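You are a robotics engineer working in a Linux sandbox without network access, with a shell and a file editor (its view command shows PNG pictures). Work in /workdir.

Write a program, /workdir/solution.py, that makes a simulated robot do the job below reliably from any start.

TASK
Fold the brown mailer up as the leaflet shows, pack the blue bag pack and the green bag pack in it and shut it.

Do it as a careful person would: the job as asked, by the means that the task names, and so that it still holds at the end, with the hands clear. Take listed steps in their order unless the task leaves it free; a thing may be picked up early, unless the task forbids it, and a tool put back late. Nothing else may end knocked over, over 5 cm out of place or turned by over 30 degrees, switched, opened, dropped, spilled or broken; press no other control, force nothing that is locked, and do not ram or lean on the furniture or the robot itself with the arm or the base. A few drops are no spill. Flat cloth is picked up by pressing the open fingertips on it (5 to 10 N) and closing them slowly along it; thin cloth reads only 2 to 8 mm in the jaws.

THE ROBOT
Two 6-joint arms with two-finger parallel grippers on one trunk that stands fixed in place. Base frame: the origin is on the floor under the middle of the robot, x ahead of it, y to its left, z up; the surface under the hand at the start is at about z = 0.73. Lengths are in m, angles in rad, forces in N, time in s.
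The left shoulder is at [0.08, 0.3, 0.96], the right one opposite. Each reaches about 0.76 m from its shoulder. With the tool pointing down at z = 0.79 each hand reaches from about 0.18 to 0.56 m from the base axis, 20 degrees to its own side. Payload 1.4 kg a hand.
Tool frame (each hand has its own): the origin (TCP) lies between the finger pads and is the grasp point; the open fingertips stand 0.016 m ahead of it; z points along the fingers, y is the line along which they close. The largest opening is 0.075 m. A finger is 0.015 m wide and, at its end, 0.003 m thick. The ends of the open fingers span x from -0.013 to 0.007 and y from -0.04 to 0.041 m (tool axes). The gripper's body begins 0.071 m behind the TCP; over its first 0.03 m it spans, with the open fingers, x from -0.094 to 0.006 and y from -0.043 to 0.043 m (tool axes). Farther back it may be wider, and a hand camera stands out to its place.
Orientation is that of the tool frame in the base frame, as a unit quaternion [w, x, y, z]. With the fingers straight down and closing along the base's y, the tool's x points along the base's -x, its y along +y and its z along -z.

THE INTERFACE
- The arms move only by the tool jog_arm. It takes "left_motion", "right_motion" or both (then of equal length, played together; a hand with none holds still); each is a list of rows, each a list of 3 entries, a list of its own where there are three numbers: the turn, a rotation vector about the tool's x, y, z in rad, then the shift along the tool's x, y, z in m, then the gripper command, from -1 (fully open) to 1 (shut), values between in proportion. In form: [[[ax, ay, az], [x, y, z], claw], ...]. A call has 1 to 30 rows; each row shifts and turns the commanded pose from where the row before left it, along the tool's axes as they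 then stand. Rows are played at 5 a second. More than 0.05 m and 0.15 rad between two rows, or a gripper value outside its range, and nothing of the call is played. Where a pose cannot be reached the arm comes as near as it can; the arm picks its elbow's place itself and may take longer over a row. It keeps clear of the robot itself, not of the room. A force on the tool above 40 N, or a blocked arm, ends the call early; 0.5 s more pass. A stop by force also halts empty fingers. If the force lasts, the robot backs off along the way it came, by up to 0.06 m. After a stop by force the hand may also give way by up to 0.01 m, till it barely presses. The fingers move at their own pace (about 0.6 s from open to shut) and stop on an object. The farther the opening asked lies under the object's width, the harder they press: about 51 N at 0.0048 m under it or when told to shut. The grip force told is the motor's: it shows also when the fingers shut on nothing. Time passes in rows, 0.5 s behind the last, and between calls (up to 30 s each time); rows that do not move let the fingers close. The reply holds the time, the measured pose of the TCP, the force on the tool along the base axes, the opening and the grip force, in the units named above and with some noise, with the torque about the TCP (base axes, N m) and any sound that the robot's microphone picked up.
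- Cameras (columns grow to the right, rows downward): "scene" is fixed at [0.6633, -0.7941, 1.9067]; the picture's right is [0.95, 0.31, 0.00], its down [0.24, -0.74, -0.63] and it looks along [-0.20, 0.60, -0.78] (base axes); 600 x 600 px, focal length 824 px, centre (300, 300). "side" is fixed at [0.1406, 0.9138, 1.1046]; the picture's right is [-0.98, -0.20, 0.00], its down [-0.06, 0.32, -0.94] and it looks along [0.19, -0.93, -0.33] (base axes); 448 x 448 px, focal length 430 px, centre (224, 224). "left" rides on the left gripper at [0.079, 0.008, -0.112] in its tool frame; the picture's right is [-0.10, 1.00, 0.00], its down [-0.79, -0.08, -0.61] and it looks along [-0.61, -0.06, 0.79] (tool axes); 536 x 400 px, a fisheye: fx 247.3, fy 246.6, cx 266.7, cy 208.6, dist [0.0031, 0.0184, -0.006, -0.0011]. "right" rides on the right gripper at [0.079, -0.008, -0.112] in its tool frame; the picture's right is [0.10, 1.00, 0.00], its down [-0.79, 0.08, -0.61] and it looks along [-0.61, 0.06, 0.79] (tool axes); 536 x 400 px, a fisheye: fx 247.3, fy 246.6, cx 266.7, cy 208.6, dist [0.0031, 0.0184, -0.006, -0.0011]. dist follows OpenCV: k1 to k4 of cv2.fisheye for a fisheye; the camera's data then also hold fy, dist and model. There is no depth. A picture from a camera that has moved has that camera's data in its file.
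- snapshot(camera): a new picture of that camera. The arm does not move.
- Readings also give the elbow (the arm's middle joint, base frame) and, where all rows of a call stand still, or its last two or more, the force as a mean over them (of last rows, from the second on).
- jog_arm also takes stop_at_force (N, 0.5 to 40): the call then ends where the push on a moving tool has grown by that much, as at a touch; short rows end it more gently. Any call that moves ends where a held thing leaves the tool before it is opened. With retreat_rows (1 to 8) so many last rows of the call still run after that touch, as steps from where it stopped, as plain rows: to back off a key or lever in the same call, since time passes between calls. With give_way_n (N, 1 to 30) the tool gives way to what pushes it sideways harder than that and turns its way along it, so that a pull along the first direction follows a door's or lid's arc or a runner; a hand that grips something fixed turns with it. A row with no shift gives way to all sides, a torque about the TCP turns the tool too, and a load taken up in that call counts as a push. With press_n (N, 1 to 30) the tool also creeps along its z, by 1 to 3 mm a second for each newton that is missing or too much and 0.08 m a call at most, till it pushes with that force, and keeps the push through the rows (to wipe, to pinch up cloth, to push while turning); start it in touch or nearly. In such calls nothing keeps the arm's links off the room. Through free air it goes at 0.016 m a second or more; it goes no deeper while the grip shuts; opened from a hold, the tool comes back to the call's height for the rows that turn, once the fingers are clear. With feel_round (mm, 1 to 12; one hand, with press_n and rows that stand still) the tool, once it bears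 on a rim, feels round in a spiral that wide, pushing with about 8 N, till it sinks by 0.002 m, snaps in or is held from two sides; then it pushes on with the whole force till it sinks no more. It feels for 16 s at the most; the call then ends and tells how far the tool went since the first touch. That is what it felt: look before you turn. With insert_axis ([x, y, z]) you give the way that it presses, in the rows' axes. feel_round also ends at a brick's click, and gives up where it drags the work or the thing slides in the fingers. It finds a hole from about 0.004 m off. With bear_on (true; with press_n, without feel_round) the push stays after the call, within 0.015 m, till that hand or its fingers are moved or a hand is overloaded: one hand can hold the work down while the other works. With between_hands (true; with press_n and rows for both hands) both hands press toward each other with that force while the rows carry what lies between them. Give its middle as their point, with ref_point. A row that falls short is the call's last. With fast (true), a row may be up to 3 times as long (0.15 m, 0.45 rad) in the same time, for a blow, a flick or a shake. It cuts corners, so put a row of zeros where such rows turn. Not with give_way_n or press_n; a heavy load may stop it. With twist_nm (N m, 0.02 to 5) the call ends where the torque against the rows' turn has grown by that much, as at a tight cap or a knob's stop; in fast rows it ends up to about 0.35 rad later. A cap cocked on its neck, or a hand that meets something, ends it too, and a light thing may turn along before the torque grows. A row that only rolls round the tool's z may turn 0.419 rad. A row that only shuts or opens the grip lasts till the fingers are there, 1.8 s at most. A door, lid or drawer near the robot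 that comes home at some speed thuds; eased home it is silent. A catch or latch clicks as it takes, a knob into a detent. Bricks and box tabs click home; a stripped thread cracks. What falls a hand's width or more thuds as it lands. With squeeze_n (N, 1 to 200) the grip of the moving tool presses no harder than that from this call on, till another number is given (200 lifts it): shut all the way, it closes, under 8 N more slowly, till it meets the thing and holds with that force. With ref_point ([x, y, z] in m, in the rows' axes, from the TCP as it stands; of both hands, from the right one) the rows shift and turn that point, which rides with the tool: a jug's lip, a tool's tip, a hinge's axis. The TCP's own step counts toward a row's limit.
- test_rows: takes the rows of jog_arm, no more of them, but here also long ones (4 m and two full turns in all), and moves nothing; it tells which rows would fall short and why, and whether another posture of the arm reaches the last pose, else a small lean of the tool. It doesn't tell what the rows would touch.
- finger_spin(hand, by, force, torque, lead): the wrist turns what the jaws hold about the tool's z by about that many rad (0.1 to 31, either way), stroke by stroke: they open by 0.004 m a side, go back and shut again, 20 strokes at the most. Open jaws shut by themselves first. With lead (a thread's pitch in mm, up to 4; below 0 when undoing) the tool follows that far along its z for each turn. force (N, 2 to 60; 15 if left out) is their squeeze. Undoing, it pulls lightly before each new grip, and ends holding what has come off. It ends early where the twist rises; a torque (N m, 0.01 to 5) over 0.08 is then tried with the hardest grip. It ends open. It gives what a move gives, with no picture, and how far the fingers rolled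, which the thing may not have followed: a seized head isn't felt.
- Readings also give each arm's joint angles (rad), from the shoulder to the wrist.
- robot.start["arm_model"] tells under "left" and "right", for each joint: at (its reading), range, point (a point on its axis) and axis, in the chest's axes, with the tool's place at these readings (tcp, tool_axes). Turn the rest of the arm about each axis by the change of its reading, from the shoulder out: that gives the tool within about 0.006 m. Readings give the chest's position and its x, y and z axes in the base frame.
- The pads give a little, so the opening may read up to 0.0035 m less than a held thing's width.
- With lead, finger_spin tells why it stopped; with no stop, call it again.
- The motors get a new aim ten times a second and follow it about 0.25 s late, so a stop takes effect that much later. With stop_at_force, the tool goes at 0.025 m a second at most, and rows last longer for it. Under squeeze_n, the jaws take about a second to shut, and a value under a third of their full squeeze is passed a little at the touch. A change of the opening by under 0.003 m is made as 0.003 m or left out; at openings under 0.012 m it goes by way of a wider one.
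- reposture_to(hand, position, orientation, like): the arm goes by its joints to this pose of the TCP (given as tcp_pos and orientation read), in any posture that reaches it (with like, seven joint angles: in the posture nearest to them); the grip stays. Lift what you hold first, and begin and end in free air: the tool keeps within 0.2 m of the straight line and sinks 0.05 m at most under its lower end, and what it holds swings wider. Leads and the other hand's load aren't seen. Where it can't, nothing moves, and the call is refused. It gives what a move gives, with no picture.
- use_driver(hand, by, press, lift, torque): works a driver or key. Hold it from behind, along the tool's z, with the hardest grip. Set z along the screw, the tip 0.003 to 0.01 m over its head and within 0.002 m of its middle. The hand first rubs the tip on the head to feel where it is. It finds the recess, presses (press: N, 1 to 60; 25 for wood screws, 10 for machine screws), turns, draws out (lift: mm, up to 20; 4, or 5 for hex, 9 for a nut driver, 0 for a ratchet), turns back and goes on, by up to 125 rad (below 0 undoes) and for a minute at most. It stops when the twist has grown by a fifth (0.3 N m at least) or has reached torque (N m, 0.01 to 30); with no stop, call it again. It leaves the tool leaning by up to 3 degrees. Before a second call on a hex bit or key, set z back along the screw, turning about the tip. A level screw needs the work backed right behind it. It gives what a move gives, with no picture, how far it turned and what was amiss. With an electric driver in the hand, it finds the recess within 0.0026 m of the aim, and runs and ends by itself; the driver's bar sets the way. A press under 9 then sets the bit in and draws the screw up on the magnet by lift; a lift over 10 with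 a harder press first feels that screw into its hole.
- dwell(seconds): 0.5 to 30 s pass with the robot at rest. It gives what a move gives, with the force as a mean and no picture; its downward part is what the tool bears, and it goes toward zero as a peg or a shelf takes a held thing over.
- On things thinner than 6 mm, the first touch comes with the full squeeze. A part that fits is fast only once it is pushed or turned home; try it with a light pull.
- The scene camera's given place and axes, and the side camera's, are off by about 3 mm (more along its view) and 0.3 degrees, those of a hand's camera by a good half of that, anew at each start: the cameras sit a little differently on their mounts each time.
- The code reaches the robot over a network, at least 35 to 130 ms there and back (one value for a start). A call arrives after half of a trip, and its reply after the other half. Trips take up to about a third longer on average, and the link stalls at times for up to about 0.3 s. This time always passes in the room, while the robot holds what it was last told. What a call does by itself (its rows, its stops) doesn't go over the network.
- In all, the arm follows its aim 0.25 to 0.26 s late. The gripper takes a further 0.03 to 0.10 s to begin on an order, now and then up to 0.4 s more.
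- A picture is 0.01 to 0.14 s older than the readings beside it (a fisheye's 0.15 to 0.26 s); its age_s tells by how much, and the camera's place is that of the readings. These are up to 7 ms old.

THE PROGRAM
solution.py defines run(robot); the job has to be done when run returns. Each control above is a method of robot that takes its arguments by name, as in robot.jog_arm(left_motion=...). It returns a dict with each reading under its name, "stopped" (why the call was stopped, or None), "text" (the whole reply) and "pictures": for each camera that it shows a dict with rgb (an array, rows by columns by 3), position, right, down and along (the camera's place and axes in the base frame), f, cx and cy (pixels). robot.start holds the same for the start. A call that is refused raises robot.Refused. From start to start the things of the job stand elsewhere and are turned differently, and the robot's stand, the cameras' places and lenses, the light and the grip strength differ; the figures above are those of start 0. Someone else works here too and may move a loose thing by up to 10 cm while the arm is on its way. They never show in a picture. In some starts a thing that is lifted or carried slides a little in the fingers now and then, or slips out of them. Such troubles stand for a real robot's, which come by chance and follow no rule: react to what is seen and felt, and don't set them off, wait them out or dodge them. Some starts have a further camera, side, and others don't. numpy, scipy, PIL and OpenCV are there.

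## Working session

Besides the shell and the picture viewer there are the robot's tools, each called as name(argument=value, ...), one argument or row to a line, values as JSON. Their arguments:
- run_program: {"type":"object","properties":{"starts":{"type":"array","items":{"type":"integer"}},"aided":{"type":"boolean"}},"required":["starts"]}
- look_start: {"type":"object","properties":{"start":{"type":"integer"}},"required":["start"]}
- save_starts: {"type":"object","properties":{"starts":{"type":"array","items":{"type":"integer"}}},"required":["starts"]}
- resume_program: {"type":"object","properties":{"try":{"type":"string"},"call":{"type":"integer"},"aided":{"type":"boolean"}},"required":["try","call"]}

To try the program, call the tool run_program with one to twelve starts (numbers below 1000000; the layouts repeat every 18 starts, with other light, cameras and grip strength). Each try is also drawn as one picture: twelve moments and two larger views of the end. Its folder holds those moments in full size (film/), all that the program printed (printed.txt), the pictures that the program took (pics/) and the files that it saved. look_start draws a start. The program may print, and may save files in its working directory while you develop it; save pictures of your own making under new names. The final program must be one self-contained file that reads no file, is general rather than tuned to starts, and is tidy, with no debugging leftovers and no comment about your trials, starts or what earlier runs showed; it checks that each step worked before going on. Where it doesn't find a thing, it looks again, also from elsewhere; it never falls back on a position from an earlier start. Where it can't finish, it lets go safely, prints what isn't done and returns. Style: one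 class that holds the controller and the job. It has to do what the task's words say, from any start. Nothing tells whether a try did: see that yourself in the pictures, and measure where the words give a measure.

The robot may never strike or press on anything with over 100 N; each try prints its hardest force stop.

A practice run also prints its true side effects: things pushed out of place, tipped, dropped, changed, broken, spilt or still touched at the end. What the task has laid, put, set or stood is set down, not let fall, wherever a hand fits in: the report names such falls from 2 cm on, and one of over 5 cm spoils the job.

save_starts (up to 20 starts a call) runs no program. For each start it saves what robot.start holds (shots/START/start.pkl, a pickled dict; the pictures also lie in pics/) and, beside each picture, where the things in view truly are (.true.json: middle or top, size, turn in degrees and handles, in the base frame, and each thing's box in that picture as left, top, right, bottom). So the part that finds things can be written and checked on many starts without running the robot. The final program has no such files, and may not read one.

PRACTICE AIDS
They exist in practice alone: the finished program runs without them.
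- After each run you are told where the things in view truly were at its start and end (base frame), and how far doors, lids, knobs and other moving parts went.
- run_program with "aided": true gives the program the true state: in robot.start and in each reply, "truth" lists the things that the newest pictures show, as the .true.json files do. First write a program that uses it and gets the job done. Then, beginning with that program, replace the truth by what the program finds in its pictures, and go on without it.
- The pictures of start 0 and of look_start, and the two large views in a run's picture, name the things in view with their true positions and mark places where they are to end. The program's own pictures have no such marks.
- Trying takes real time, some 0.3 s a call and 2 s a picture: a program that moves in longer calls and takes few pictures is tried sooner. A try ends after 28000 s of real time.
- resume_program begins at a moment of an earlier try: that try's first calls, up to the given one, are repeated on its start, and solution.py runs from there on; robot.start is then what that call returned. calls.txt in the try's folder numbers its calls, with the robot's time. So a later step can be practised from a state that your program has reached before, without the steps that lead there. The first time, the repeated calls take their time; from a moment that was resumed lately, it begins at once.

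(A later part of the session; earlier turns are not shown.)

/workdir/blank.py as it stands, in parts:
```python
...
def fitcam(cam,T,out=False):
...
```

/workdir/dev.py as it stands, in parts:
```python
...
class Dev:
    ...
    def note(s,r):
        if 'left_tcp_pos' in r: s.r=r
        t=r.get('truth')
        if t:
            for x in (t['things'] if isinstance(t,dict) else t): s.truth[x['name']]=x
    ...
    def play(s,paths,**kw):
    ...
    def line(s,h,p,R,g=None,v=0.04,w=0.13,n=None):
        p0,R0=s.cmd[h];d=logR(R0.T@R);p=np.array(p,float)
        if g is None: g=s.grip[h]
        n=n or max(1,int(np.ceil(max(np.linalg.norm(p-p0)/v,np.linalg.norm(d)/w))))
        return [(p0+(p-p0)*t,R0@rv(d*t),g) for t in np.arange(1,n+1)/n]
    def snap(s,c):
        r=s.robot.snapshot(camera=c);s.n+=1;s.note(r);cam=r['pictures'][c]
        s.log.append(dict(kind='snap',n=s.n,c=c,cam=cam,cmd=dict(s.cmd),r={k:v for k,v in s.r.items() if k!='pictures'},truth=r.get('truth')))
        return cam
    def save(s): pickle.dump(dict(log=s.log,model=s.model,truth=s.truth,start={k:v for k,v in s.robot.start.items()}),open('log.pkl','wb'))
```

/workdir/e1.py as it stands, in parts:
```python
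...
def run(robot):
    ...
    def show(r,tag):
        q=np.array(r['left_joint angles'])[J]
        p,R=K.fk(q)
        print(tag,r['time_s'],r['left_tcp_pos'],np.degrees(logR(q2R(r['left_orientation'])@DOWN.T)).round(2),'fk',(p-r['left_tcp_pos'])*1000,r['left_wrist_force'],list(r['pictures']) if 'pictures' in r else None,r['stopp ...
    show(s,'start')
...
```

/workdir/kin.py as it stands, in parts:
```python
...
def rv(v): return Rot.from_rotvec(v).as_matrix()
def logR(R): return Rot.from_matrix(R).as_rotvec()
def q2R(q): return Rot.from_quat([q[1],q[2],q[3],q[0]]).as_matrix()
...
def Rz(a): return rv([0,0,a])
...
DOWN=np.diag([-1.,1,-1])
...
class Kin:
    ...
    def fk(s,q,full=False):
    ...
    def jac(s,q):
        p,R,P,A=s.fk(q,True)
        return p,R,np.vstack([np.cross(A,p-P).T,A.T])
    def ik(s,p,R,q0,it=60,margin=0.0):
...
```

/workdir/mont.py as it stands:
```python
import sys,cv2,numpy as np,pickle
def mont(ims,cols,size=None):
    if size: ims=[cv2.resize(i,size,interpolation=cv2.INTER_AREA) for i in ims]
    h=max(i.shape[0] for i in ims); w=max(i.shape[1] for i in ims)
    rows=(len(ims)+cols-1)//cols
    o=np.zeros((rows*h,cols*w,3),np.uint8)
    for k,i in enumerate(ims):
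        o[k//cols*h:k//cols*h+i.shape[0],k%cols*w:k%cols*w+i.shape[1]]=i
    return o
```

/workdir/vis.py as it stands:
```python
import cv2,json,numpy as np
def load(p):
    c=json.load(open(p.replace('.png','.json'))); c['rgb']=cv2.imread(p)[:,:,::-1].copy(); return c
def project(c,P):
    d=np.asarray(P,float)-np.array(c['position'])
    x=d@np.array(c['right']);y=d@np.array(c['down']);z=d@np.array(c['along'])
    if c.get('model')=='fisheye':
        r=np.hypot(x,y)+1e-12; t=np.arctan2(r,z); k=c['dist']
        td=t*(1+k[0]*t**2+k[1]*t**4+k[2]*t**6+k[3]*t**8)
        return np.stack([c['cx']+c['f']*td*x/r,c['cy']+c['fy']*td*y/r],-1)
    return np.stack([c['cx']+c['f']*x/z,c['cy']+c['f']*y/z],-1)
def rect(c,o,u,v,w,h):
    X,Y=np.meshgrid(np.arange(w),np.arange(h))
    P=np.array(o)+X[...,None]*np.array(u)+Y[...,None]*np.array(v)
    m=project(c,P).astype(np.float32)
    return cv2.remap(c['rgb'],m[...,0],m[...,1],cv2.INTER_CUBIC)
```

View /workdir/v/a.png

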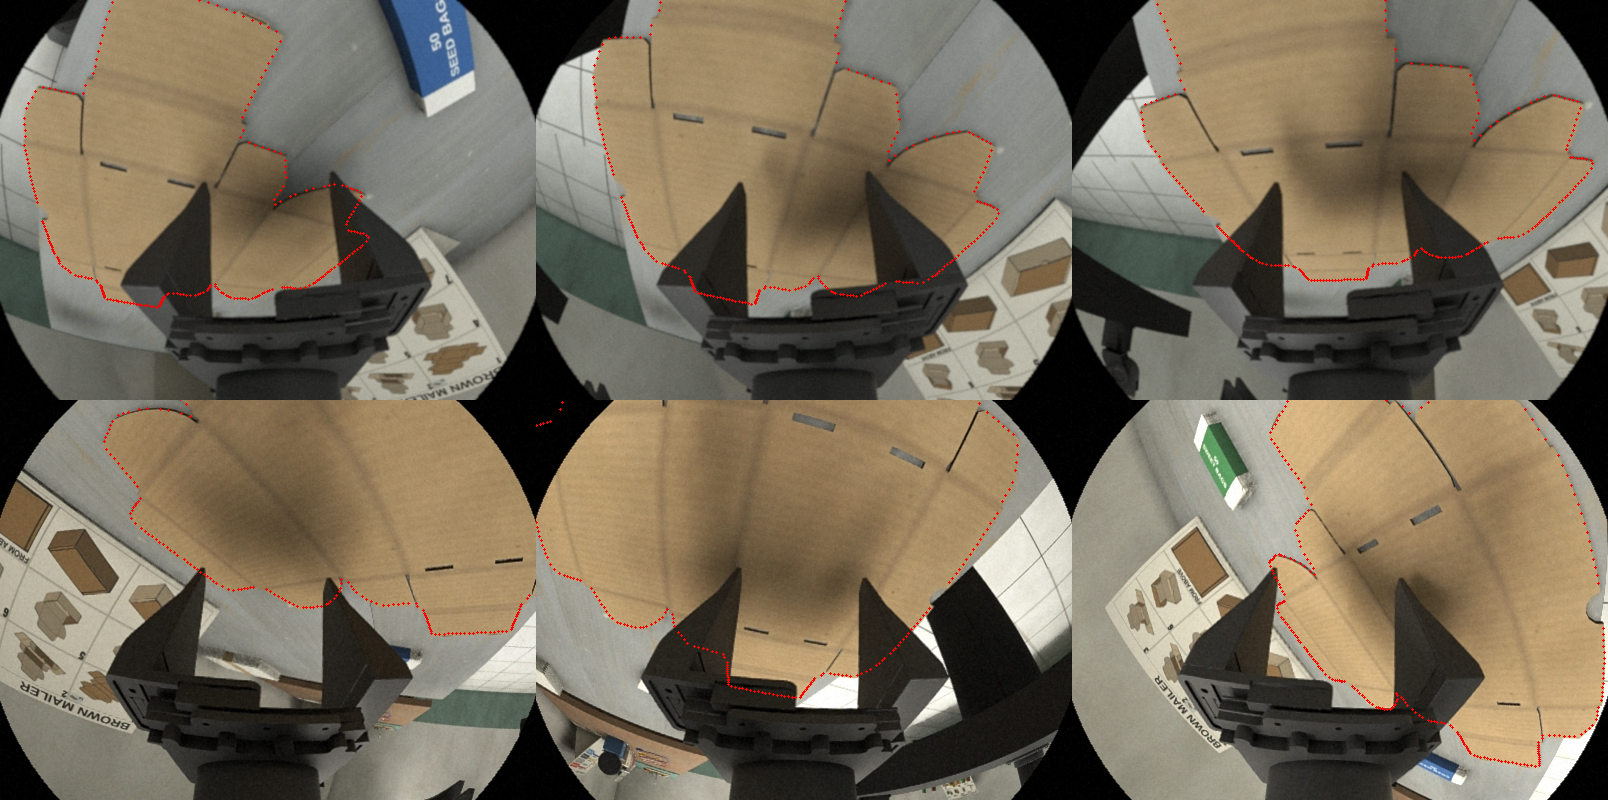

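```bash
cd /workdir; python3 a1.py 004_start10 >/dev/null; cat > a2.py <<'E'
import pickle,sys
from blank import *
np.set_printoptions(precision=2,suppress=True,linewidth=200)
run=sys.argv[1]
D=pickle.load(open(f'runs/{run}/log.pkl','rb'));res=pickle.load(open(f'runs/{run}/fit.pkl','rb'))
for hh in sys.argv[2:]:
  K=Kin(D['model'][hh])
  for h,e,x,C,n in res:
    if h!=hh: continue
    q=np.array(e['r'][h+'_joint angles'])[J];p,R,Jm=K.jac(q);cp=np.array(e['cam']['position'])
    dt=cp+x[:3]+rv(x[3:])@(p-cp)-p
    qt,_=K.ik(p+dt,rv(x[3:])@R,q);qc,_=K.ik(*e['cmd'][h],q)
    tau=Jm.T@np.r_[e['r'][h+'_wrist_force'],e['r'][h+'_ft_torque']]
    print(q,'err',np.degrees(qt-q),'cmd-q',np.degrees(qc-q),'tau',tau)
E
python3 a2.py 004_start7 left right
```

```text
[ 0.52  0.74  1.57  0.53  1.64 -0.29] err [-1.17  2.39 -3.5   5.27  0.07  1.2 ] cmd-q [ 0.14  1.32 -1.25 -0.29  0.64 -0.94] tau [ 0.12  0.51  1.76  1.32 -0.06  0.11]
[ 0.59  1.    1.13  0.86  1.45 -0.43] err [-1.35  3.52 -5.9   4.71  1.18  1.5 ] cmd-q [ 0.21  1.59 -1.75  1.73 -1.16 -1.24] tau [0.11 1.53 2.65 1.96 0.03 0.16]
[ 0.61  0.78  1.59  0.43  1.3  -0.71] err [-1.5   2.7  -3.91  6.71  0.81  1.43] cmd-q [ 0.46 -1.69  0.73 -0.97 -1.23 -1.09] tau [-1.15 -0.29 -1.77 -1.31  0.46 -0.18]
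[ 0.67  0.71  1.53  0.84  1.81 -0.52] err [-1.43  3.1  -4.52  4.49 -0.44  0.16] cmd-q [ 0.5  -0.76 -1.02  1.16  1.35  0.91] tau [-0.49  0.9   0.76  0.19 -0.02 -0.02]
[ 0.74  1.04  0.92  0.65  1.76 -0.78] err [-1.29  4.72 -7.82  7.63  0.42  1.35] cmd-q [ 0.24  1.32 -1.02 -0.52 -1.18 -0.96] tau [-1.22  0.77  2.13  1.94  0.54  0.2 ]
[ 0.31  0.95  0.89  1.04  1.06 -0.54] err [-0.47  3.51 -5.76  5.1   1.63  1.43] cmd-q [-0.05  0.26 -0.73  0.75 -1.7   0.82] tau [0.31 1.3  1.64 1.1  0.13 0.01]
[ 0.65  1.1   0.96  1.07  1.86 -1.2 ] err [-1.54  3.89 -6.46  6.73 -0.86  1.08] cmd-q [ 0.17 -1.78  1.02 -0.76  1.02 -1.17] tau [ 0.62 -0.88 -1.96 -1.68 -0.12 -0.29]
[0.49 0.92 0.95 0.99 1.89 0.87] err [-0.78  3.63 -5.39  5.26 -0.34 -0.48] cmd-q [-0.36 -1.63  0.62 -0.43  0.72  1.48] tau [ 0.54 -1.51 -2.63 -2.12 -0.14  0.25]
[ 0.59  1.01  1.15  0.92  1.15 -0.66] err [-1.38  3.53 -5.9   6.    1.08  2.02] cmd-q [ 0.42  1.22 -1.17  0.85 -1.14 -1.15] tau [-0.07  0.92  1.87  1.44  0.15  0.14]
[0.49 0.67 1.83 0.23 1.46 1.35] err [-1.19  2.65 -3.78  5.15 -0.26 -0.6 ] cmd-q [ 0.14 -1.52  0.46 -0.19  0.66  1.36] tau [-0.86  0.35 -1.01 -0.75  0.4   0.07]
[ 0.57  0.67  1.47  0.82  1.4  -0.73] err [-1.44  3.06 -4.22  5.04  0.07  2.11] cmd-q [ 0.34 -1.31 -0.98  1.16  0.45 -1.46] tau [-0.76  0.76  0.02 -0.41  0.24 -0.06]
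[0.55 0.76 1.19 0.92 1.56 0.47] err [-0.86  3.1  -4.77  4.95 -0.05 -0.6 ] cmd-q [-0.51  1.36 -1.5   1.13  0.46  1.14] tau [ 0.55  1.33  2.42  1.77 -0.19 -0.13]
[ 0.87  0.76  1.57  0.53  1.62 -1.19] err [-1.75  2.88 -3.9   5.55  0.27  0.58] cmd-q [ 0.21 -1.68  0.54 -0.28  0.28 -1.14] tau [ 0.31 -0.68 -2.05 -1.43 -0.16 -0.2 ]
[0.77 0.77 1.48 0.67 1.8  0.17] err [-1.09  2.44 -3.51  4.4   0.45 -0.71] cmd-q [-0.36  1.18 -1.29  1.21  0.6   1.3 ] tau [ 0.23  0.62  1.85  1.38 -0.15 -0.08]
[ 0.56  1.04  0.98  0.8   1.51 -0.35] err [-0.89  3.49 -5.71  4.89  1.31  2.31] cmd-q [-0.07  1.89 -2.04  1.84 -1.32 -1.35] tau [ 0.29  1.22  2.55  2.18 -0.04  0.22]
[0.71 0.62 1.84 0.33 1.89 0.24] err [-1.53  2.53 -3.08  4.97 -0.71 -0.9 ] cmd-q [ 0.23 -1.18  0.36 -0.76  1.    1.24] tau [ 0.03 -0.3  -1.7  -1.17 -0.11 -0.01]
[ 0.54  0.97  0.87  0.94  1.5  -0.97] err [-0.9   4.13 -6.73  5.    0.54  2.54] cmd-q [-0.41  1.99 -2.28  2.44 -1.07 -1.61] tau [0.01 1.4  2.57 2.23 0.03 0.36]
[0.46 0.83 1.17 1.18 1.47 0.07] err [-0.71  3.87 -5.99  5.62  0.84 -0.09] cmd-q [-0.53 -1.11 -0.45  1.17 -0.99  0.98] tau [ 0.01 -0.91 -1.9  -1.47  0.02 -0.01]
[ 0.66  1.04  1.    1.07  1.46 -0.93] err [-1.45  3.86 -6.43  6.72  0.64  1.98] cmd-q [ 0.29  1.18 -1.02 -0.44 -0.76 -1.33] tau [-0.79  1.23  2.19  1.77  0.26  0.29]
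[0.54 0.75 1.32 0.8  1.89 0.73] err [-0.94  2.85 -3.74  3.86 -0.46 -0.95] cmd-q [-0.51 -1.4  -0.33  1.25  0.74  0.97] tau [ 0.3   0.1  -0.83 -0.88 -0.16  0.1 ]
[0.49 0.57 1.69 0.83 1.72 1.32] err [-0.76  3.2  -4.68  5.4   0.88 -0.23] cmd-q [-0.58 -1.38  0.29 -0.15 -1.15  1.  ] tau [ 0.18  0.02 -1.35 -1.18 -0.01  0.16]
[0.39 0.68 1.75 0.41 1.02 0.16] err [-0.59  2.4  -4.1   5.65  1.47  2.27] cmd-q [-0.43  1.52 -1.94  1.76 -1.6  -1.42] tau [ 0.74  0.35  1.49  0.98 -0.28  0.09]
[ 0.57  0.96  1.23  0.44  1.55 -0.41] err [ 1.12 -3.72  6.29 -6.25  0.77 -3.89] cmd-q [ 0.36  1.18 -1.18 -0.56  0.22 -0.87] tau [-0.11  0.75  2.05  1.62  0.02  0.18]
[ 0.64  0.95  1.26  0.97  1.46 -1.28] err [ 1.22 -2.8   4.45 -6.21 -0.13 -3.14] cmd-q [ 0.2  -1.75  0.93  0.54  0.36 -1.26] tau [-0.11 -0.42 -1.96 -1.79 -0.02 -0.28]
[ 0.66  0.71  1.83  0.21  2.14 -0.34] err [ 1.56 -2.16  2.86 -3.26 -0.45 -4.9 ] cmd-q [ 0.31 -0.53  0.64 -0.65  0.96  0.96] tau [ 0.21 -0.27 -0.93 -0.51 -0.15 -0.12]
[ 0.5   0.35  1.99  0.2   1.36 -0.88] err [ 1.2  -3.26  3.71 -4.95  1.9  -3.97] cmd-q [-0.42 -1.18 -1.12  1.56 -1.01 -1.07] tau [ 0.52  1.19  0.83  0.25 -0.17  0.09]
[ 0.5   0.27  2.06  0.38  1.79 -0.14] err [ 2.28 -3.34  3.05 -4.06  0.1  -5.1 ] cmd-q [-0.45 -0.96  0.33  0.69  0.96  0.96] tau [ 0.28  0.26 -0.42 -0.49 -0.23  0.02]
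[ 0.63  1.12  0.98  0.92  1.93 -1.16] err [ 1.09 -3.49  6.02 -6.55 -0.54 -2.36] cmd-q [ 0.31  1.64 -1.78  1.36  0.79 -1.03] tau [-1.45  0.98  2.11  1.71  0.31  0.37]
[0.43 0.73 1.52 0.47 1.12 0.38] err [ 1.09 -3.45  4.98 -4.39  0.89 -6.58] cmd-q [-0.25 -1.67  0.96 -1.38 -0.44  1.6 ] tau [-0.45 -0.64 -1.68 -1.12  0.24  0.02]
[0.48 0.68 1.49 0.63 2.2  1.58] err [ 1.31 -2.26  2.73 -4.18 -0.34 -5.04] cmd-q [ 0.39  1.46 -1.37  1.53  0.89  1.41] tau [-0.56  0.31  1.56  1.19  0.2  -0.24]
[ 0.47  0.58  1.93  0.09  1.87 -0.59] err [ 1.76 -2.87  3.48 -3.86  0.82 -2.99] cmd-q [-0.36 -1.4   0.86 -0.98 -0.81 -1.52] tau [ 0.57 -0.05 -1.27 -0.79 -0.35  0.03]
[ 0.3   1.    0.96  1.14  1.12 -0.19] err [ 0.77 -5.22  8.65 -9.    0.67 -5.26] cmd-q [-0.24  1.54 -1.43  1.29 -1.29  0.68] tau [ 0.7   0.78  1.99  1.75 -0.02  0.01]
[ 0.55  0.96  1.03  0.85  2.1  -0.23] err [ 1.07 -3.24  5.07 -4.47 -1.54 -3.81] cmd-q [ 0.27  0.71  1.01 -0.98  1.26 -0.77] tau [ 0.34 -0.88 -0.98 -0.54 -0.    0.  ]
[0.62 0.5  1.8  0.47 1.69 0.47] err [ 1.78 -2.78  3.18 -3.28  1.44 -5.36] cmd-q [ 0.23 -1.42  0.73 -0.97 -0.83  0.86] tau [-0.04 -0.14 -1.44 -1.09  0.04  0.05]
[ 0.55  0.76  1.22  0.77  1.32 -1.03] err [ 1.38 -3.1   4.45 -6.01  0.59 -3.05] cmd-q [-0.48  1.36 -1.36  1.4  -0.8  -1.36] tau [ 0.45  0.84  2.24  1.81 -0.1   0.36]
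[0.58 0.72 1.4  0.93 1.85 0.72] err [ 1.88 -2.84  3.63 -5.09 -0.08 -5.36] cmd-q [-0.41  1.04 -0.87  1.3   0.73  0.88] tau [-0.15  0.2   0.63  0.49  0.02 -0.08]
[ 0.42  0.43  1.96  0.36  1.71 -0.04] err [ 1.79 -3.42  3.67 -3.67  0.85 -3.34] cmd-q [-0.4  -1.15  0.14 -0.07 -0.92 -1.17] tau [ 0.47 -0.15 -1.24 -0.89 -0.24  0.13]
[0.26 0.88 1.49 0.43 1.03 0.2 ] err [ 0.72 -3.91  6.32 -7.01  1.33 -5.62] cmd-q [-0.21  1.4  -1.74  1.5  -1.18  0.83] tau [ 1.17  0.57  1.85  1.27 -0.36  0.04]
[ 0.34  1.08  0.89  0.95  1.43 -0.23] err [ 0.48 -5.66  9.92 -9.29 -1.29 -3.85] cmd-q [ 0.34  1.6  -1.34  1.3   0.94 -1.17] tau [-0.01  1.11  2.11  1.84 -0.04  0.12]
[0.58 0.94 1.13 0.88 1.93 1.1 ] err [ 1.45 -3.08  5.11 -6.18 -0.06 -5.99] cmd-q [ 0.37 -0.03 -1.48  1.28  0.99  1.17] tau [-0.51  1.39  1.53  0.83  0.12 -0.17]
[0.53 0.56 1.71 0.41 1.73 0.58] err [ 1.91 -3.04  3.54 -3.98  1.39 -3.45] cmd-q [-0.38 -1.19  0.47 -0.62 -0.8  -1.4 ] tau [ 0.16 -0.19 -1.49 -1.1  -0.05  0.18]
[ 0.35  0.98  1.03  1.28  1.55 -0.29] err [ 1.15 -4.32  6.89 -8.03 -0.5  -3.13] cmd-q [-0.37  1.87 -1.99  1.6   0.67 -1.26] tau [-0.22  1.09  2.2   1.75 -0.04  0.14]
[ 0.32  0.38  1.76  0.72  1.31 -0.83] err [ 1.14 -3.33  3.02 -3.03  0.73 -3.6 ] cmd-q [-0.36 -0.74  0.35 -0.45 -0.53 -1.32] tau [ 0.4  -0.65 -1.8  -1.18 -0.14 -0.08]
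[ 0.69  1.03  1.    1.34  1.28 -1.58] err [ 1.05 -2.69  4.48 -7.01 -0.33 -3.5 ] cmd-q [ 0.2   1.55 -1.34  1.43  0.61 -1.31] tau [ 0.3   1.62  2.46  1.79 -0.17  0.35]
```

```bash
cd /workdir; cat > a3.py <<'E'
import pickle,sys
from blank import *
from scipy.optimize import least_squares
np.set_printoptions(precision=2,suppress=True,linewidth=200)
def grav(K,q):
    p,R,P,A=K.fk(q,True)
    ms=[(1,(P[1]+P[2])/2,1.2),(2,(P[2]+P[3])/2,1.0),(3,(P[3]+P[4])/2,0.45),(4,P[5],0.4),(5,p+R@[-0.03,0,-0.1],0.7)]
    t=np.zeros(6)
    for j,c,m in ms:
        for i in range(j+1): t[i]+=A[i]@np.cross(c-P[i],[0,0,-9.81*m])
    return t
for run in sys.argv[1:]:
 D=pickle.load(open(f'runs/{run}/log.pkl','rb'));res=pickle.load(open(f'runs/{run}/fit.pkl','rb'))
 for hh in ('left','right'):
  K=Kin(D['model'][hh]);dat=[]
  for h,e,x,C,n in res:
    if h!=hh: continue
    q=np.array(e['r'][h+'_joint angles'])[J];p,R=K.fk(q);cp=np.array(e['cam']['position'])
    p1=np.array(e['r'][h+'_tcp_pos'])
    dt=cp+x[:3]+rv(x[3:])@(p1-cp)-p1
    qc,_=K.ik(*e['cmd'][h],q)
    dat.append((q,p+dt,rv(x[3:])@R,np.tanh((qc-q)/0.004),grav(K,q)))
  def f(z,use):
    o=[]
    for q,pt,Rt,s,g in dat:
        p,R=K.fk(q+np.radians(z[:6]+z[6:12]*s+z[12:18]*g+z[30:36]*np.tanh(g/0.05)))
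        p=rv(np.radians(z[27:30]))@(p-K.pt[0])+K.pt[0]+z[18:21]/1000+R@z[21:24]/1000;R=rv(np.radians(z[27:30]))@R@rv(np.radians(z[24:27]))
        o.append(np.r_[(p-pt)*1000,np.degrees(logR(R@Rt.T))*3])
    return np.r_[np.ravel(o),z*np.where(use,0.1,100)]
  print(run,hh)
  for name,idx in [('off',[0]),('off+base',[0,3]),('off+tool',[0,4,5]),('off+tool+bl',[0,1,4,5]),('off+base+bl',[0,1,3]),('off+bl+g+tool',[0,1,2,4,5,7]),('off+bl+g+base',[0,1,2,3,7]),('all',range(8))]:
    use=np.zeros(36,bool);b=[0,6,12,18,21,24,27,30,36]
    for i in idx: use[b[i]:b[i+1]]=True
    S=least_squares(f,np.zeros(36),args=(use,));r=S.fun[:-36].reshape(-1,6);r[:,3:]/=3
    print('  ',name.ljust(15),np.sqrt((r**2).mean(0)))
  print('    off',S.x[:6],'bl',S.x[6:12],'g',S.x[12:18],'\n    base',S.x[18:21],S.x[27:30],'tool',S.x[21:24],S.x[24:27],'sg',S.x[30:])
E
python3 a3.py 004_start7 004_start10
```

```text
004_start7 left
   off             [3.19 3.17 1.1  0.64 0.73 1.23]
   off+base        [2.38 2.03 1.06 0.58 0.72 1.24]
   off+tool        [2.86 3.1  1.17 0.64 0.75 1.24]
   off+tool+bl     [2.47 2.22 0.9  0.51 0.47 0.53]
   off+base+bl     [1.61 1.39 0.8  0.43 0.4  0.47]
   off+bl+g+tool   [2.07 2.07 1.39 0.42 0.44 0.48]
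   off+bl+g+base   [1.54 1.25 0.72 0.35 0.41 0.45]
   all             [1.5  1.11 0.48 0.29 0.41 0.44]
    off [ 4.45  0.57  0.31  3.22 -0.03  5.41] bl [-0.14 -0.14 -0.08 -0.58 -0.35 -1.12] g [-0.    0.06 -0.14  0.77  3.37  0.44] 
    base [13.33 -1.83 -0.09] [-0.29 -1.33  4.93] tool [1.43 2.88 0.75] [-0.01  0.03  3.96] sg [-0.    0.57  0.31 -0.15 -0.09 -0.49]
004_start7 right
   off             [2.56 3.87 2.83 0.89 0.86 1.13]
   off+base        [2.4  3.18 1.34 0.81 0.64 1.11]
   off+tool        [2.36 2.47 1.96 0.79 0.86 1.16]
   off+tool+bl     [2.01 2.1  1.8  0.43 0.58 0.47]
   off+base+bl     [1.92 2.36 1.02 0.41 0.4  0.43]
   off+bl+g+tool   [1.62 2.   0.97 0.51 0.52 0.46]
   off+bl+g+base   [1.41 1.84 0.87 0.44 0.35 0.42]
   all             [1.24 1.38 0.6  0.3  0.31 0.42]
    off [-8.44  1.07 -0.08 -5.11 -0.4  -0.71] bl [-0.2  -0.05  0.01 -0.54 -0.58 -1.14] g [-0.    0.    0.08 -0.11  2.72 -2.86] 
    base [-12.96   1.19   5.92] [ 0.17 -1.6   8.67] tool [ 0.45 -3.15 -3.97] [-0.07 -0.07 -4.6 ] sg [ 0.    1.08 -0.08  0.42 -0.16  0.15]
004_start10 left
   off             [2.3  1.7  1.21 0.57 0.54 0.82]
   off+base        [2.08 1.53 1.13 0.56 0.5  0.81]
   off+tool        [1.92 1.34 1.02 0.56 0.53 0.82]
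   off+tool+bl     [1.36 0.92 0.87 0.36 0.34 0.31]
   off+base+bl     [1.59 1.29 0.8  0.38 0.34 0.31]
   off+bl+g+tool   [1.   0.86 0.68 0.31 0.29 0.31]
   off+bl+g+base   [1.44 1.08 0.64 0.31 0.36 0.31]
   all             [1.04 0.67 0.5  0.24 0.29 0.29]
    off [-0.46  0.12 -0.13 -0.17  1.13  0.05] bl [-0.19 -0.15 -0.1  -0.68 -0.31 -0.69] g [ 0.    0.09 -0.05 -0.64  1.57  0.34] 
    base [-3.53 -1.4  -1.66] [-0.28 -1.03 -0.76] tool [-0.85  1.01 -0.41] [-0.46 -0.06 -1.94] sg [ 0.    0.12 -0.13  0.5   0.02 -0.02]
004_start10 right
   off             [3.45 4.43 2.35 0.95 0.79 1.09]
   off+base        [1.91 2.05 1.46 0.64 0.68 0.97]
   off+tool        [3.47 4.27 2.42 0.97 0.68 1.07]
   off+tool+bl     [2.57 3.75 2.27 0.95 0.57 0.62]
   off+base+bl     [1.45 1.39 0.93 0.42 0.44 0.38]
   off+bl+g+tool   [2.11 3.59 1.47 0.89 0.61 0.61]
   off+bl+g+base   [1.39 1.28 0.81 0.41 0.39 0.39]
   all             [1.18 1.13 0.87 0.34 0.39 0.38]
    off [-0.16  1.02  0.24  4.06 -0.19  5.78] bl [-0.14 -0.14 -0.07 -0.61 -0.42 -0.95] g [-0.   -0.02  0.15 -0.36  3.84 -0.86] 
    base [26.87 -4.31 -0.07] [ 0.76 -1.74  0.81] tool [ 0.75 -3.12  1.04] [-0.09  0.05 -3.05] sg [-0.    1.02  0.24  0.24 -0.33  0.09]
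```

```bash
cd /workdir
cat > solution.py <<'E'
import sys; sys.path.insert(0,'/workdir')
from dev import *
def run(robot):
    d=Dev(robot)
    for a,g in ((0,-1),(0,1),(1.35,1),(1.35,-1),(2.0,-1)):
        d.play({'left':d.line('left',[0.19,0.66,0.98],Rz(0.2+a)@DOWN,g)+[(np.array([0.19,0.66,0.98]),Rz(0.2+a)@DOWN,g)]*4})
        d.snap('side');d.snap('left')
    d.save()
E
```

```text
(no output)
```

run_program(
  starts=[0],
  aided=true,
)

```text
start 0: the program ran to its end; ended at 14 s after 15 calls; force stops 0; side effects: none; picture: runs/005_start0/film.png
truly, at the start (base frame, m): brown mailer middle [0.349, 0.043, 0.731], turned 68.0 degrees; blue bag pack middle [0.283, 0.397, 0.738], turned 19.0 degrees; brown mailer inside top [0.345, 0.044, 0.733], turned 68.0 degrees; green bag pack middle [0.537, -0.073, 0.738], turned 99.0 degrees; brown mailer right back ear middle [0.314, 0.179, 0.731], turned to 0.0 degrees (shut 90.0, open 0.0); brown mailer right inner wall middle [0.418, 0.218, 0.731], turned to 0.0 degrees (shut 90.0, open 0.0); brown mailer right lid wing middle [0.233, 0.2, 0.731], turned to 0.0 degrees (shut 90.0, open 0.0); brown mailer right wall top middle [0.406, 0.188, 0.731], turned to 0.0 degrees (shut 90.0, open 0.0); brown mailer right outer wall middle [0.394, 0.157, 0.731], turned to -0.0 degrees (shut 90.0, open 0.0); brown mailer right front ear middle [0.467, 0.119, 0.731], turned to -0.0 degrees (shut 90.0, open 0.0); brown mailer back wall middle [0.271, 0.074, 0.731], turned to -0.0 degrees (shut 90.0, open 0.0); brown mailer lid middle [0.195, 0.104, 0.731], turned to -0.0 degrees (shut 90.0, open 0.0); brown mailer tuck flap middle [0.122, 0.132, 0.731], turned to -0.0 degrees (shut 90.0, open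 0.0); brown mailer left inner wall middle [0.28, -0.132, 0.731], turned to 0.0 degrees (shut 90.0, open 0.0); brown mailer front wall middle [0.426, 0.012, 0.731], turned to 0.0 degrees (shut 90.0, open 0.0); brown mailer left wall top middle [0.292, -0.102, 0.731], turned to 0.0 degrees (shut 90.0, open 0.0)
truly, at the end (base frame, m): brown mailer middle [0.349, 0.043, 0.731], turned 68.0 degrees; blue bag pack middle [0.283, 0.397, 0.738], turned 19.0 degrees; brown mailer inside top [0.345, 0.044, 0.733], turned 68.0 degrees; green bag pack middle [0.537, -0.073, 0.738], turned 99.0 degrees; brown mailer left inner wall middle [0.28, -0.132, 0.731], turned to 0.0 degrees (shut 90.0, open 0.0); brown mailer left wall top middle [0.292, -0.102, 0.731], turned to 0.0 degrees (shut 90.0, open 0.0); brown mailer left front ear middle [0.384, -0.093, 0.731], turned to -0.0 degrees (shut 90.0, open 0.0); brown mailer left outer wall middle [0.304, -0.071, 0.731], turned to -0.0 degrees (shut 90.0, open 0.0)
truly, parts that move: brown mailer right back ear turns from 90 (shut) to 0 (open) degrees: 0 at the start, 0 to 0 on the way, 0 at the end; brown mailer right inner wall turns from 90 (shut) to 0 (open) degrees: 0 at the start, 0 to 0 on the way, 0 at the end; brown mailer right lid wing turns from 90 (shut) to 0 (open) degrees: 0 at the start, 0 to 0 on the way, 0 at the end; brown mailer right wall top turns from 90 (shut) to 0 (open) degrees: 0 at the start, 0 to 0 on the way, 0 at the end; brown mailer right outer wall turns from 90 (shut) to 0 (open) degrees: -0 at the start, -0 to -0 on the way, -0 at the end; brown mailer right front ear turns from 90 (shut) to 0 (open) degrees: -0 at the start, -0 to -0 on the way, -0 at the end; brown mailer back wall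 turns from 90 (shut) to 0 (open) degrees: -0 at the start, -0 to -0 on the way, -0 at the end; brown mailer lid turns from 90 (shut) to 0 (open) degrees: -0 at the start, -0 to -0 on the way, -0 at the end
```

```bash
cd /workdir; python3 -c "
import pickle,cv2,glob
from mont import *
D=pickle.load(open(sorted(glob.glob('runs/*/log.pkl'))[-1],'rb'))
ims=[e['cam']['rgb'][:,:,::-1] for e in D['log'] if e['kind']=='snap' and e['c']=='side']
ims=[cv2.resize((255*(i[20:330,80:380]/255.)**0.6).astype('uint8'),None,fx=1.9,fy=1.9,interpolation=cv2.INTER_CUBIC) for i in ims]
l=[e['cam']['rgb'][:,:,::-1] for e in D['log'] if e['kind']=='snap' and e['c']=='left']
cv2.imwrite('v/a.png',mont(ims+[l[1]],3))"
```

```text
(no output)
```

View /workdir/v/a.png

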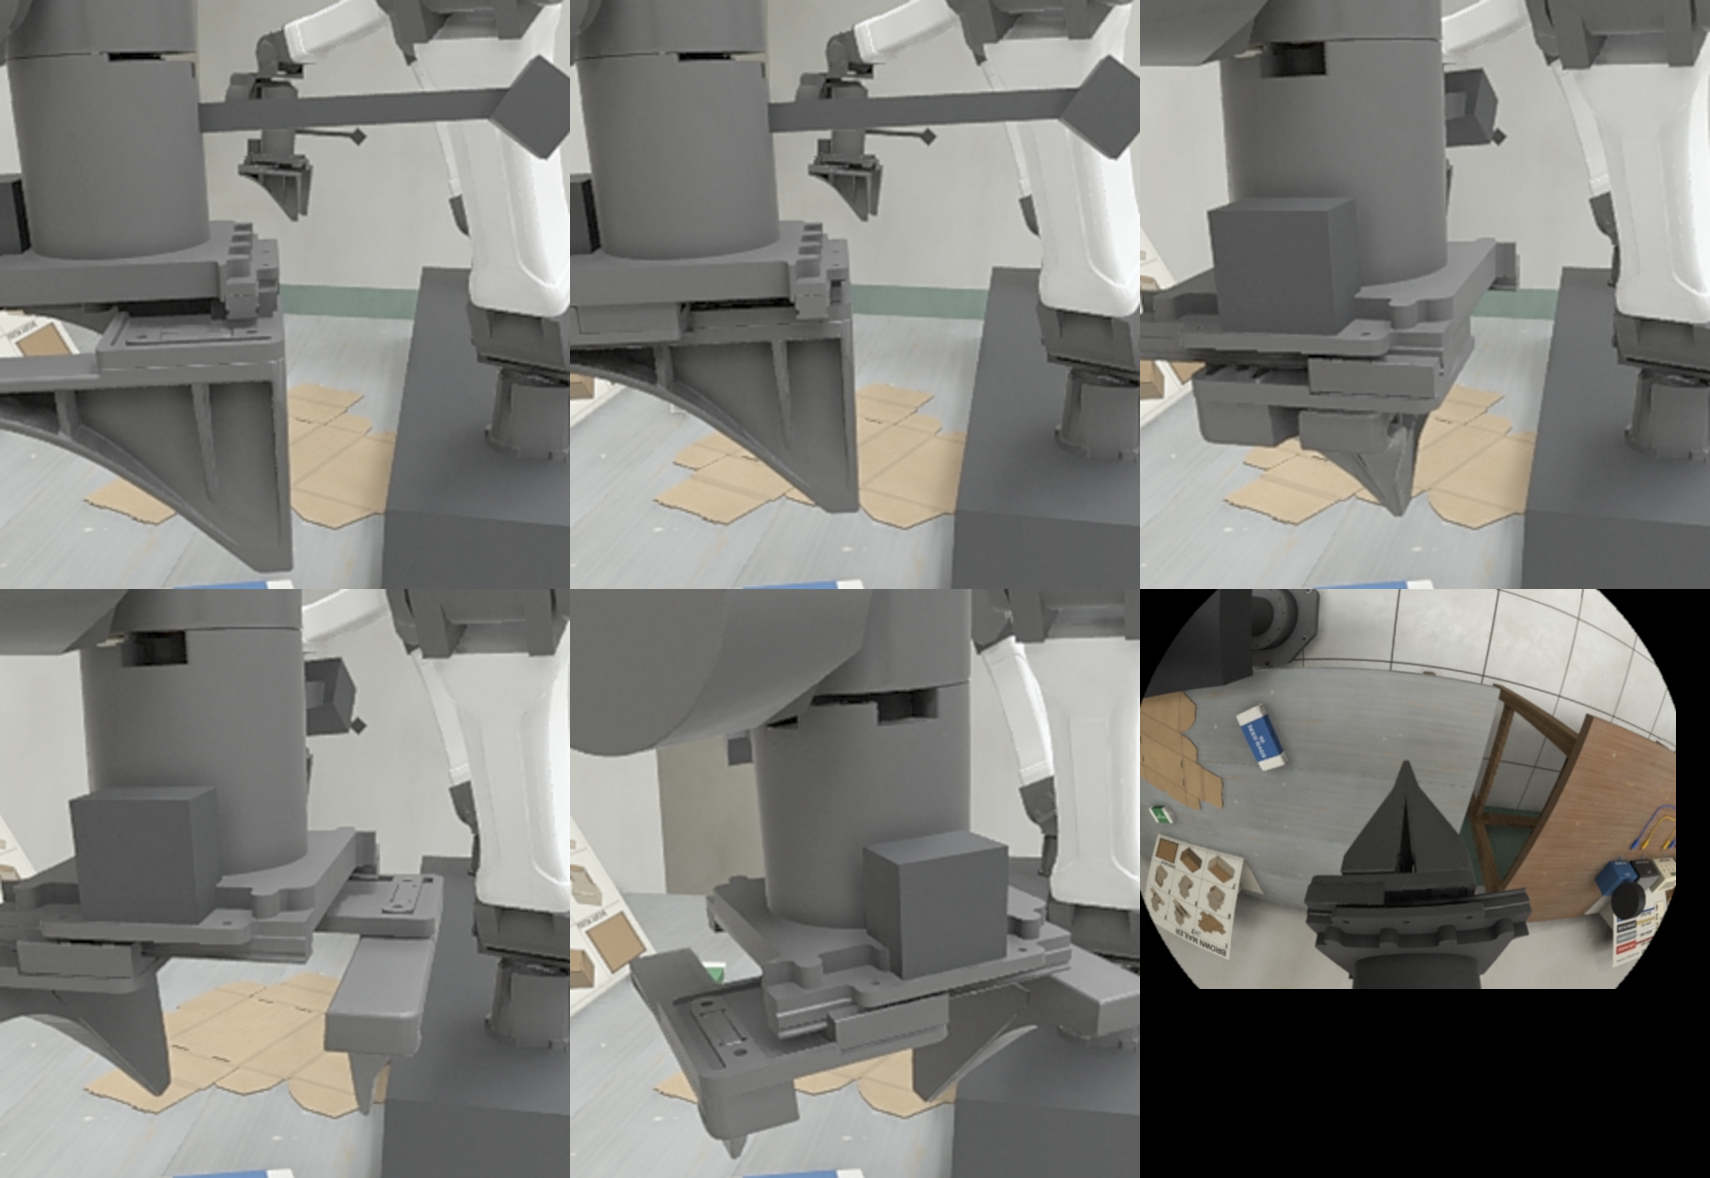

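```bash
cd /workdir; cat > a4.py <<'E'
import pickle
from blank import *
from vis import rect
from mont import mont
D=pickle.load(open('runs/005_start0/log.pkl','rb'))
S=[e for e in D['log'] if e['kind']=='snap']
ims=[]
k=5000
def grid(im,x0,z0,lab):
    im=(255*(im[:,:,::-1]/255.)**0.5).astype('uint8').copy()
    for a in range(0,im.shape[1]//5,10):
        cv2.putText(im,str(x0+a),(a*5-8,12),0,0.35,(0,0,255))
        for b in range(0,im.shape[0]//5,10): cv2.circle(im,(a*5,b*5),1,(0,0,255),-1)
    for b in range(10,im.shape[0]//5,10): cv2.putText(im,str(z0+b),(0,b*5+3),0,0.35,(0,0,255))
    return im
for i,y0 in ((3,-40),(1,0)):
    e=S[i];p=np.array(e['r']['left_tcp_pos']);R=q2R(e['r']['left_orientation'])
    ims.append(grid(rect(e['cam'],p+R@[0.006,y0/1000,-0.09],R[:,1]/k,R[:,2]/k,400,600),y0,-90,''))
e=S[2];p=np.array(e['r']['left_tcp_pos']);R=q2R(e['r']['left_orientation'])
ims.append(grid(rect(e['cam'],p+R@[-0.1,0.01,-0.09],R[:,0]/k,R[:,2]/k,650,600),-100,-90,''))
cv2.imwrite('v/a.png',np.hstack(ims))
E
python3 a4.py
```

```text
(no output)
```

View /workdir/v/a.png

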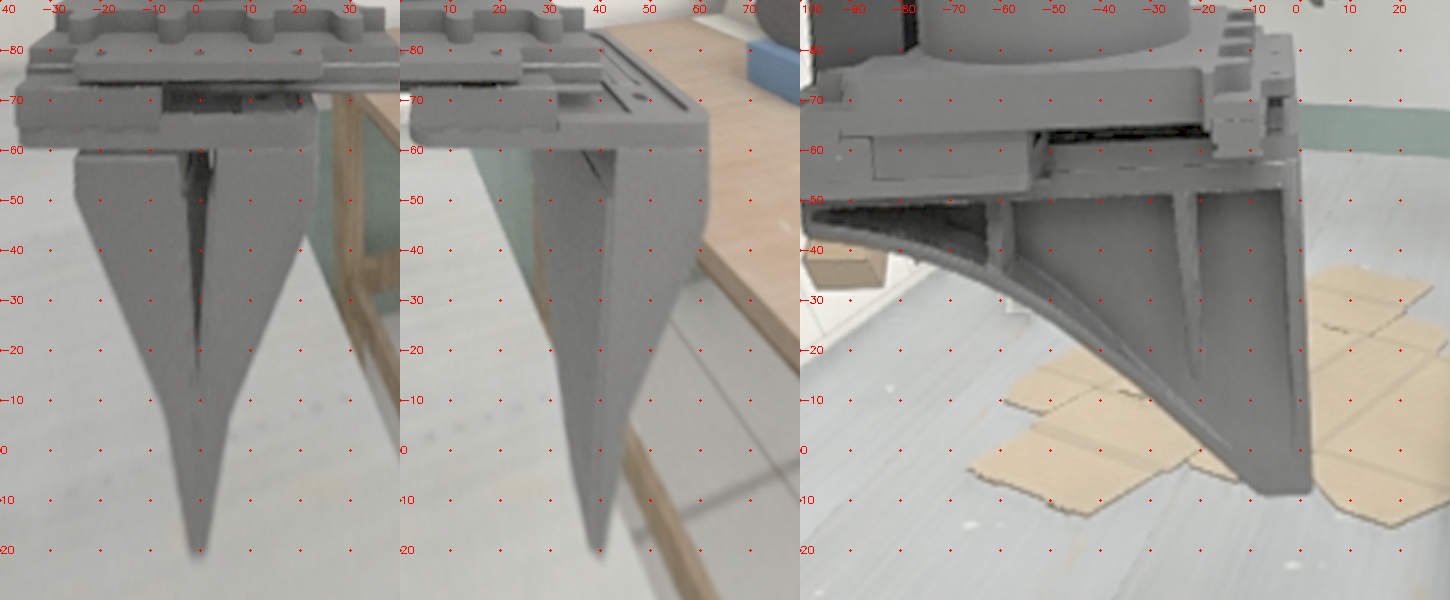

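```bash
cd /workdir
cat > solution.py <<'E'
import sys; sys.path.insert(0,'/workdir')
from dev import *
def run(robot):
    d=Dev(robot)
    m=d.truth['brown mailer'];a=np.radians(m['yaw']);c=np.array(m['centre'])+Rz(a)@[0,0.04,0]
    park={'left':np.array([0.28,0.42,0.95]),'right':np.array([0.28,-0.42,0.95])}
    d.play({h:d.line(h,park[h],DOWN) for h in H})
    h='left';K=d.K[h]
    R=Rz(-0.6)@DOWN;p=c+[0,0,0.12]
    d.play({h:d.line(h,p,R)})
    q0,_=K.ik(p,R,d.q(h))
    sg=np.array([1,1,-1,1,1,1.])
    for t in [-4,-3.5]+list(np.arange(-3,4.1,0.75))+list(np.arange(3,-4.1,-0.75)):
        pp,RR=K.fk(q0+sg*np.radians(t)*[0.5,1,1,1,1,1])
        d.play({h:d.line(h,pp,RR)*1});d.snap(h)
    d.play({h:d.line(h,c+[0,0,0.05],R,1)});d.snap(h)
    for z in [40,30,25,20,15,10,5,0,-5,-10,0,10,20,30,40]:
        d.play({h:d.line(h,c+[0,0,z/1000],R,1)});d.snap(h)
    d.play({h:d.line(h,c+[0,0,0.1],R,1)})
    d.save()
E
cat > a5.py <<'E'
import pickle,sys,glob
from blank import *
np.set_printoptions(precision=2,suppress=True,linewidth=200,floatmode='fixed',sign=' ')
D=pickle.load(open(sorted(glob.glob('runs/*/log.pkl'))[-1],'rb'))
m=D['truth']['brown mailer'];T=(Rz(np.radians(m['yaw'])),np.array(m['centre'][:2]+[0.7315]))
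h='left';K=Kin(D['model'][h]);k=0
for e in D['log']:
    if e['kind']!='snap':continue
    x,med,n,C=fitcam(e['cam'],T)
    q=np.array(e['r'][h+'_joint angles'])[J];p,R,Jm=K.jac(q);cp=np.array(e['cam']['position'])
    p1=np.array(e['r'][h+'_tcp_pos']);dt=cp+x[:3]+rv(x[3:])@(p1-cp)-p1
    qt,_=K.ik(p+dt,rv(x[3:])@R,q);qc,_=K.ik(*e['cmd'][h],q)
    if k==0: q0=q
    if k<22: print(np.degrees(q-q0),'c-q',np.degrees(qc-q),'err',np.degrees(qt-q))
    else: print('cmdz %.0f read %.1f true %.1f'%(e['cmd'][h][0][2]*1000,p1[2]*1000,(p1+dt)[2]*1000),(p1+dt)[:2]*1000,dt*1000,'c-q',np.degrees(qc-q),e['r'][h+'_wrist_force'])
    k+=1
E
```

```text
(no output)
```

run_program(
  starts=[4],
  aided=true,
)

```text
start 4: the program ran to its end; ended at 42 s after 79 calls; force stops 0; side effects: none; picture: runs/006_start4/film.png
truly, at the start (base frame, m): brown mailer middle [0.333, -0.014, 0.731], turned -70.0 degrees; blue bag pack middle [0.328, 0.343, 0.738], turned 163.0 degrees; brown mailer inside top [0.337, -0.013, 0.733], turned -70.0 degrees; green bag pack middle [0.518, -0.204, 0.738], turned 70.0 degrees; brown mailer right inner wall middle [0.398, -0.19, 0.731], turned to 0.0 degrees (shut 90.0, open 0.0); brown mailer right front ear middle [0.295, -0.149, 0.731], turned to -0.0 degrees (shut 90.0, open 0.0); brown mailer right wall top middle [0.387, -0.16, 0.731], turned to 0.0 degrees (shut 90.0, open 0.0); brown mailer left inner wall middle [0.268, 0.162, 0.731], turned to 0.0 degrees (shut 90.0, open 0.0); brown mailer right outer wall middle [0.376, -0.129, 0.731], turned to -0.0 degrees (shut 90.0, open 0.0); brown mailer left wall top middle [0.279, 0.132, 0.731], turned to 0.0 degrees (shut 90.0, open 0.0)
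truly, at the end (base frame, m): brown mailer middle [0.333, -0.014, 0.732], turned -70.0 degrees; blue bag pack middle [0.328, 0.343, 0.738], turned 163.0 degrees; brown mailer inside top [0.337, -0.013, 0.733], turned -70.0 degrees; green bag pack middle [0.518, -0.204, 0.738], turned 70.0 degrees; brown mailer back wall middle [0.411, 0.015, 0.732], turned to 0.0 degrees (shut 90.0, open 0.0); brown mailer left back ear middle [0.37, 0.121, 0.732], turned to 0.0 degrees (shut 90.0, open 0.0); brown mailer lid middle [0.488, 0.044, 0.731], turned to -0.0 degrees (shut 90.0, open 0.0); brown mailer right back ear middle [0.449, -0.092, 0.732], turned to 0.0 degrees (shut 90.0, open 0.0); brown mailer left outer wall middle [0.29, 0.101, 0.732], turned to -0.0 degrees (shut 90.0, open 0.0); brown mailer front wall middle [0.255, -0.043, 0.732], turned to -0.0 degrees (shut 90.0, open 0.0); brown mailer right outer wall middle [0.376, -0.129, 0.732], turned to -0.0 degrees (shut 90.0, open 0.0); brown mailer left lid wing middle [0.453, 0.141, 0.731], turned to 0.0 degrees (shut 90.0, open 0.0); brown mailer left wall top middle [0.279, 0.132, 0.732], turned to -0.0 degrees (shut 90.0, open 0.0); brown mailer right lid wing middle [0.525, -0.053, 0.731], turned to 0.0 degrees (shut 90.0, open 0.0); brown mailer right wall top middle [0.387, -0.16, 0.732], turned to -0.0 degrees (shut 90.0, open 0.0); brown mailer left front ear middle [0.216, 0.064, 0.731], turned to -0.0 degrees (shut 90.0, open 0.0)
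truly, parts that move: brown mailer right inner wall turns from 90 (shut) to 0 (open) degrees: 0 at the start, 0 to 0 on the way, 0 at the end; brown mailer right front ear turns from 90 (shut) to 0 (open) degrees: -0 at the start, -0 to -0 on the way, -0 at the end; brown mailer right wall top turns from 90 (shut) to 0 (open) degrees: 0 at the start, 0 to 0 on the way, -0 at the end; brown mailer left inner wall turns from 90 (shut) to 0 (open) degrees: 0 at the start, 0 to 0 on the way, 0 at the end; brown mailer right outer wall turns from 90 (shut) to 0 (open) degrees: -0 at the start, -0 to -0 on the way, -0 at the end; brown mailer left wall top turns from 90 (shut) to 0 (open) degrees: 0 at the start, 0 to 0 on the way, -0 at the end; brown mailer left back ear turns from 90 (shut) to 0 (open) degrees: 0 at the start, 0 to 0 on the way, 0 at the end; brown mailer left outer wall turns from 90 (shut) to 0 (open) degrees: -0 at the start, -0 to -0 on the way, -0 at the end
```

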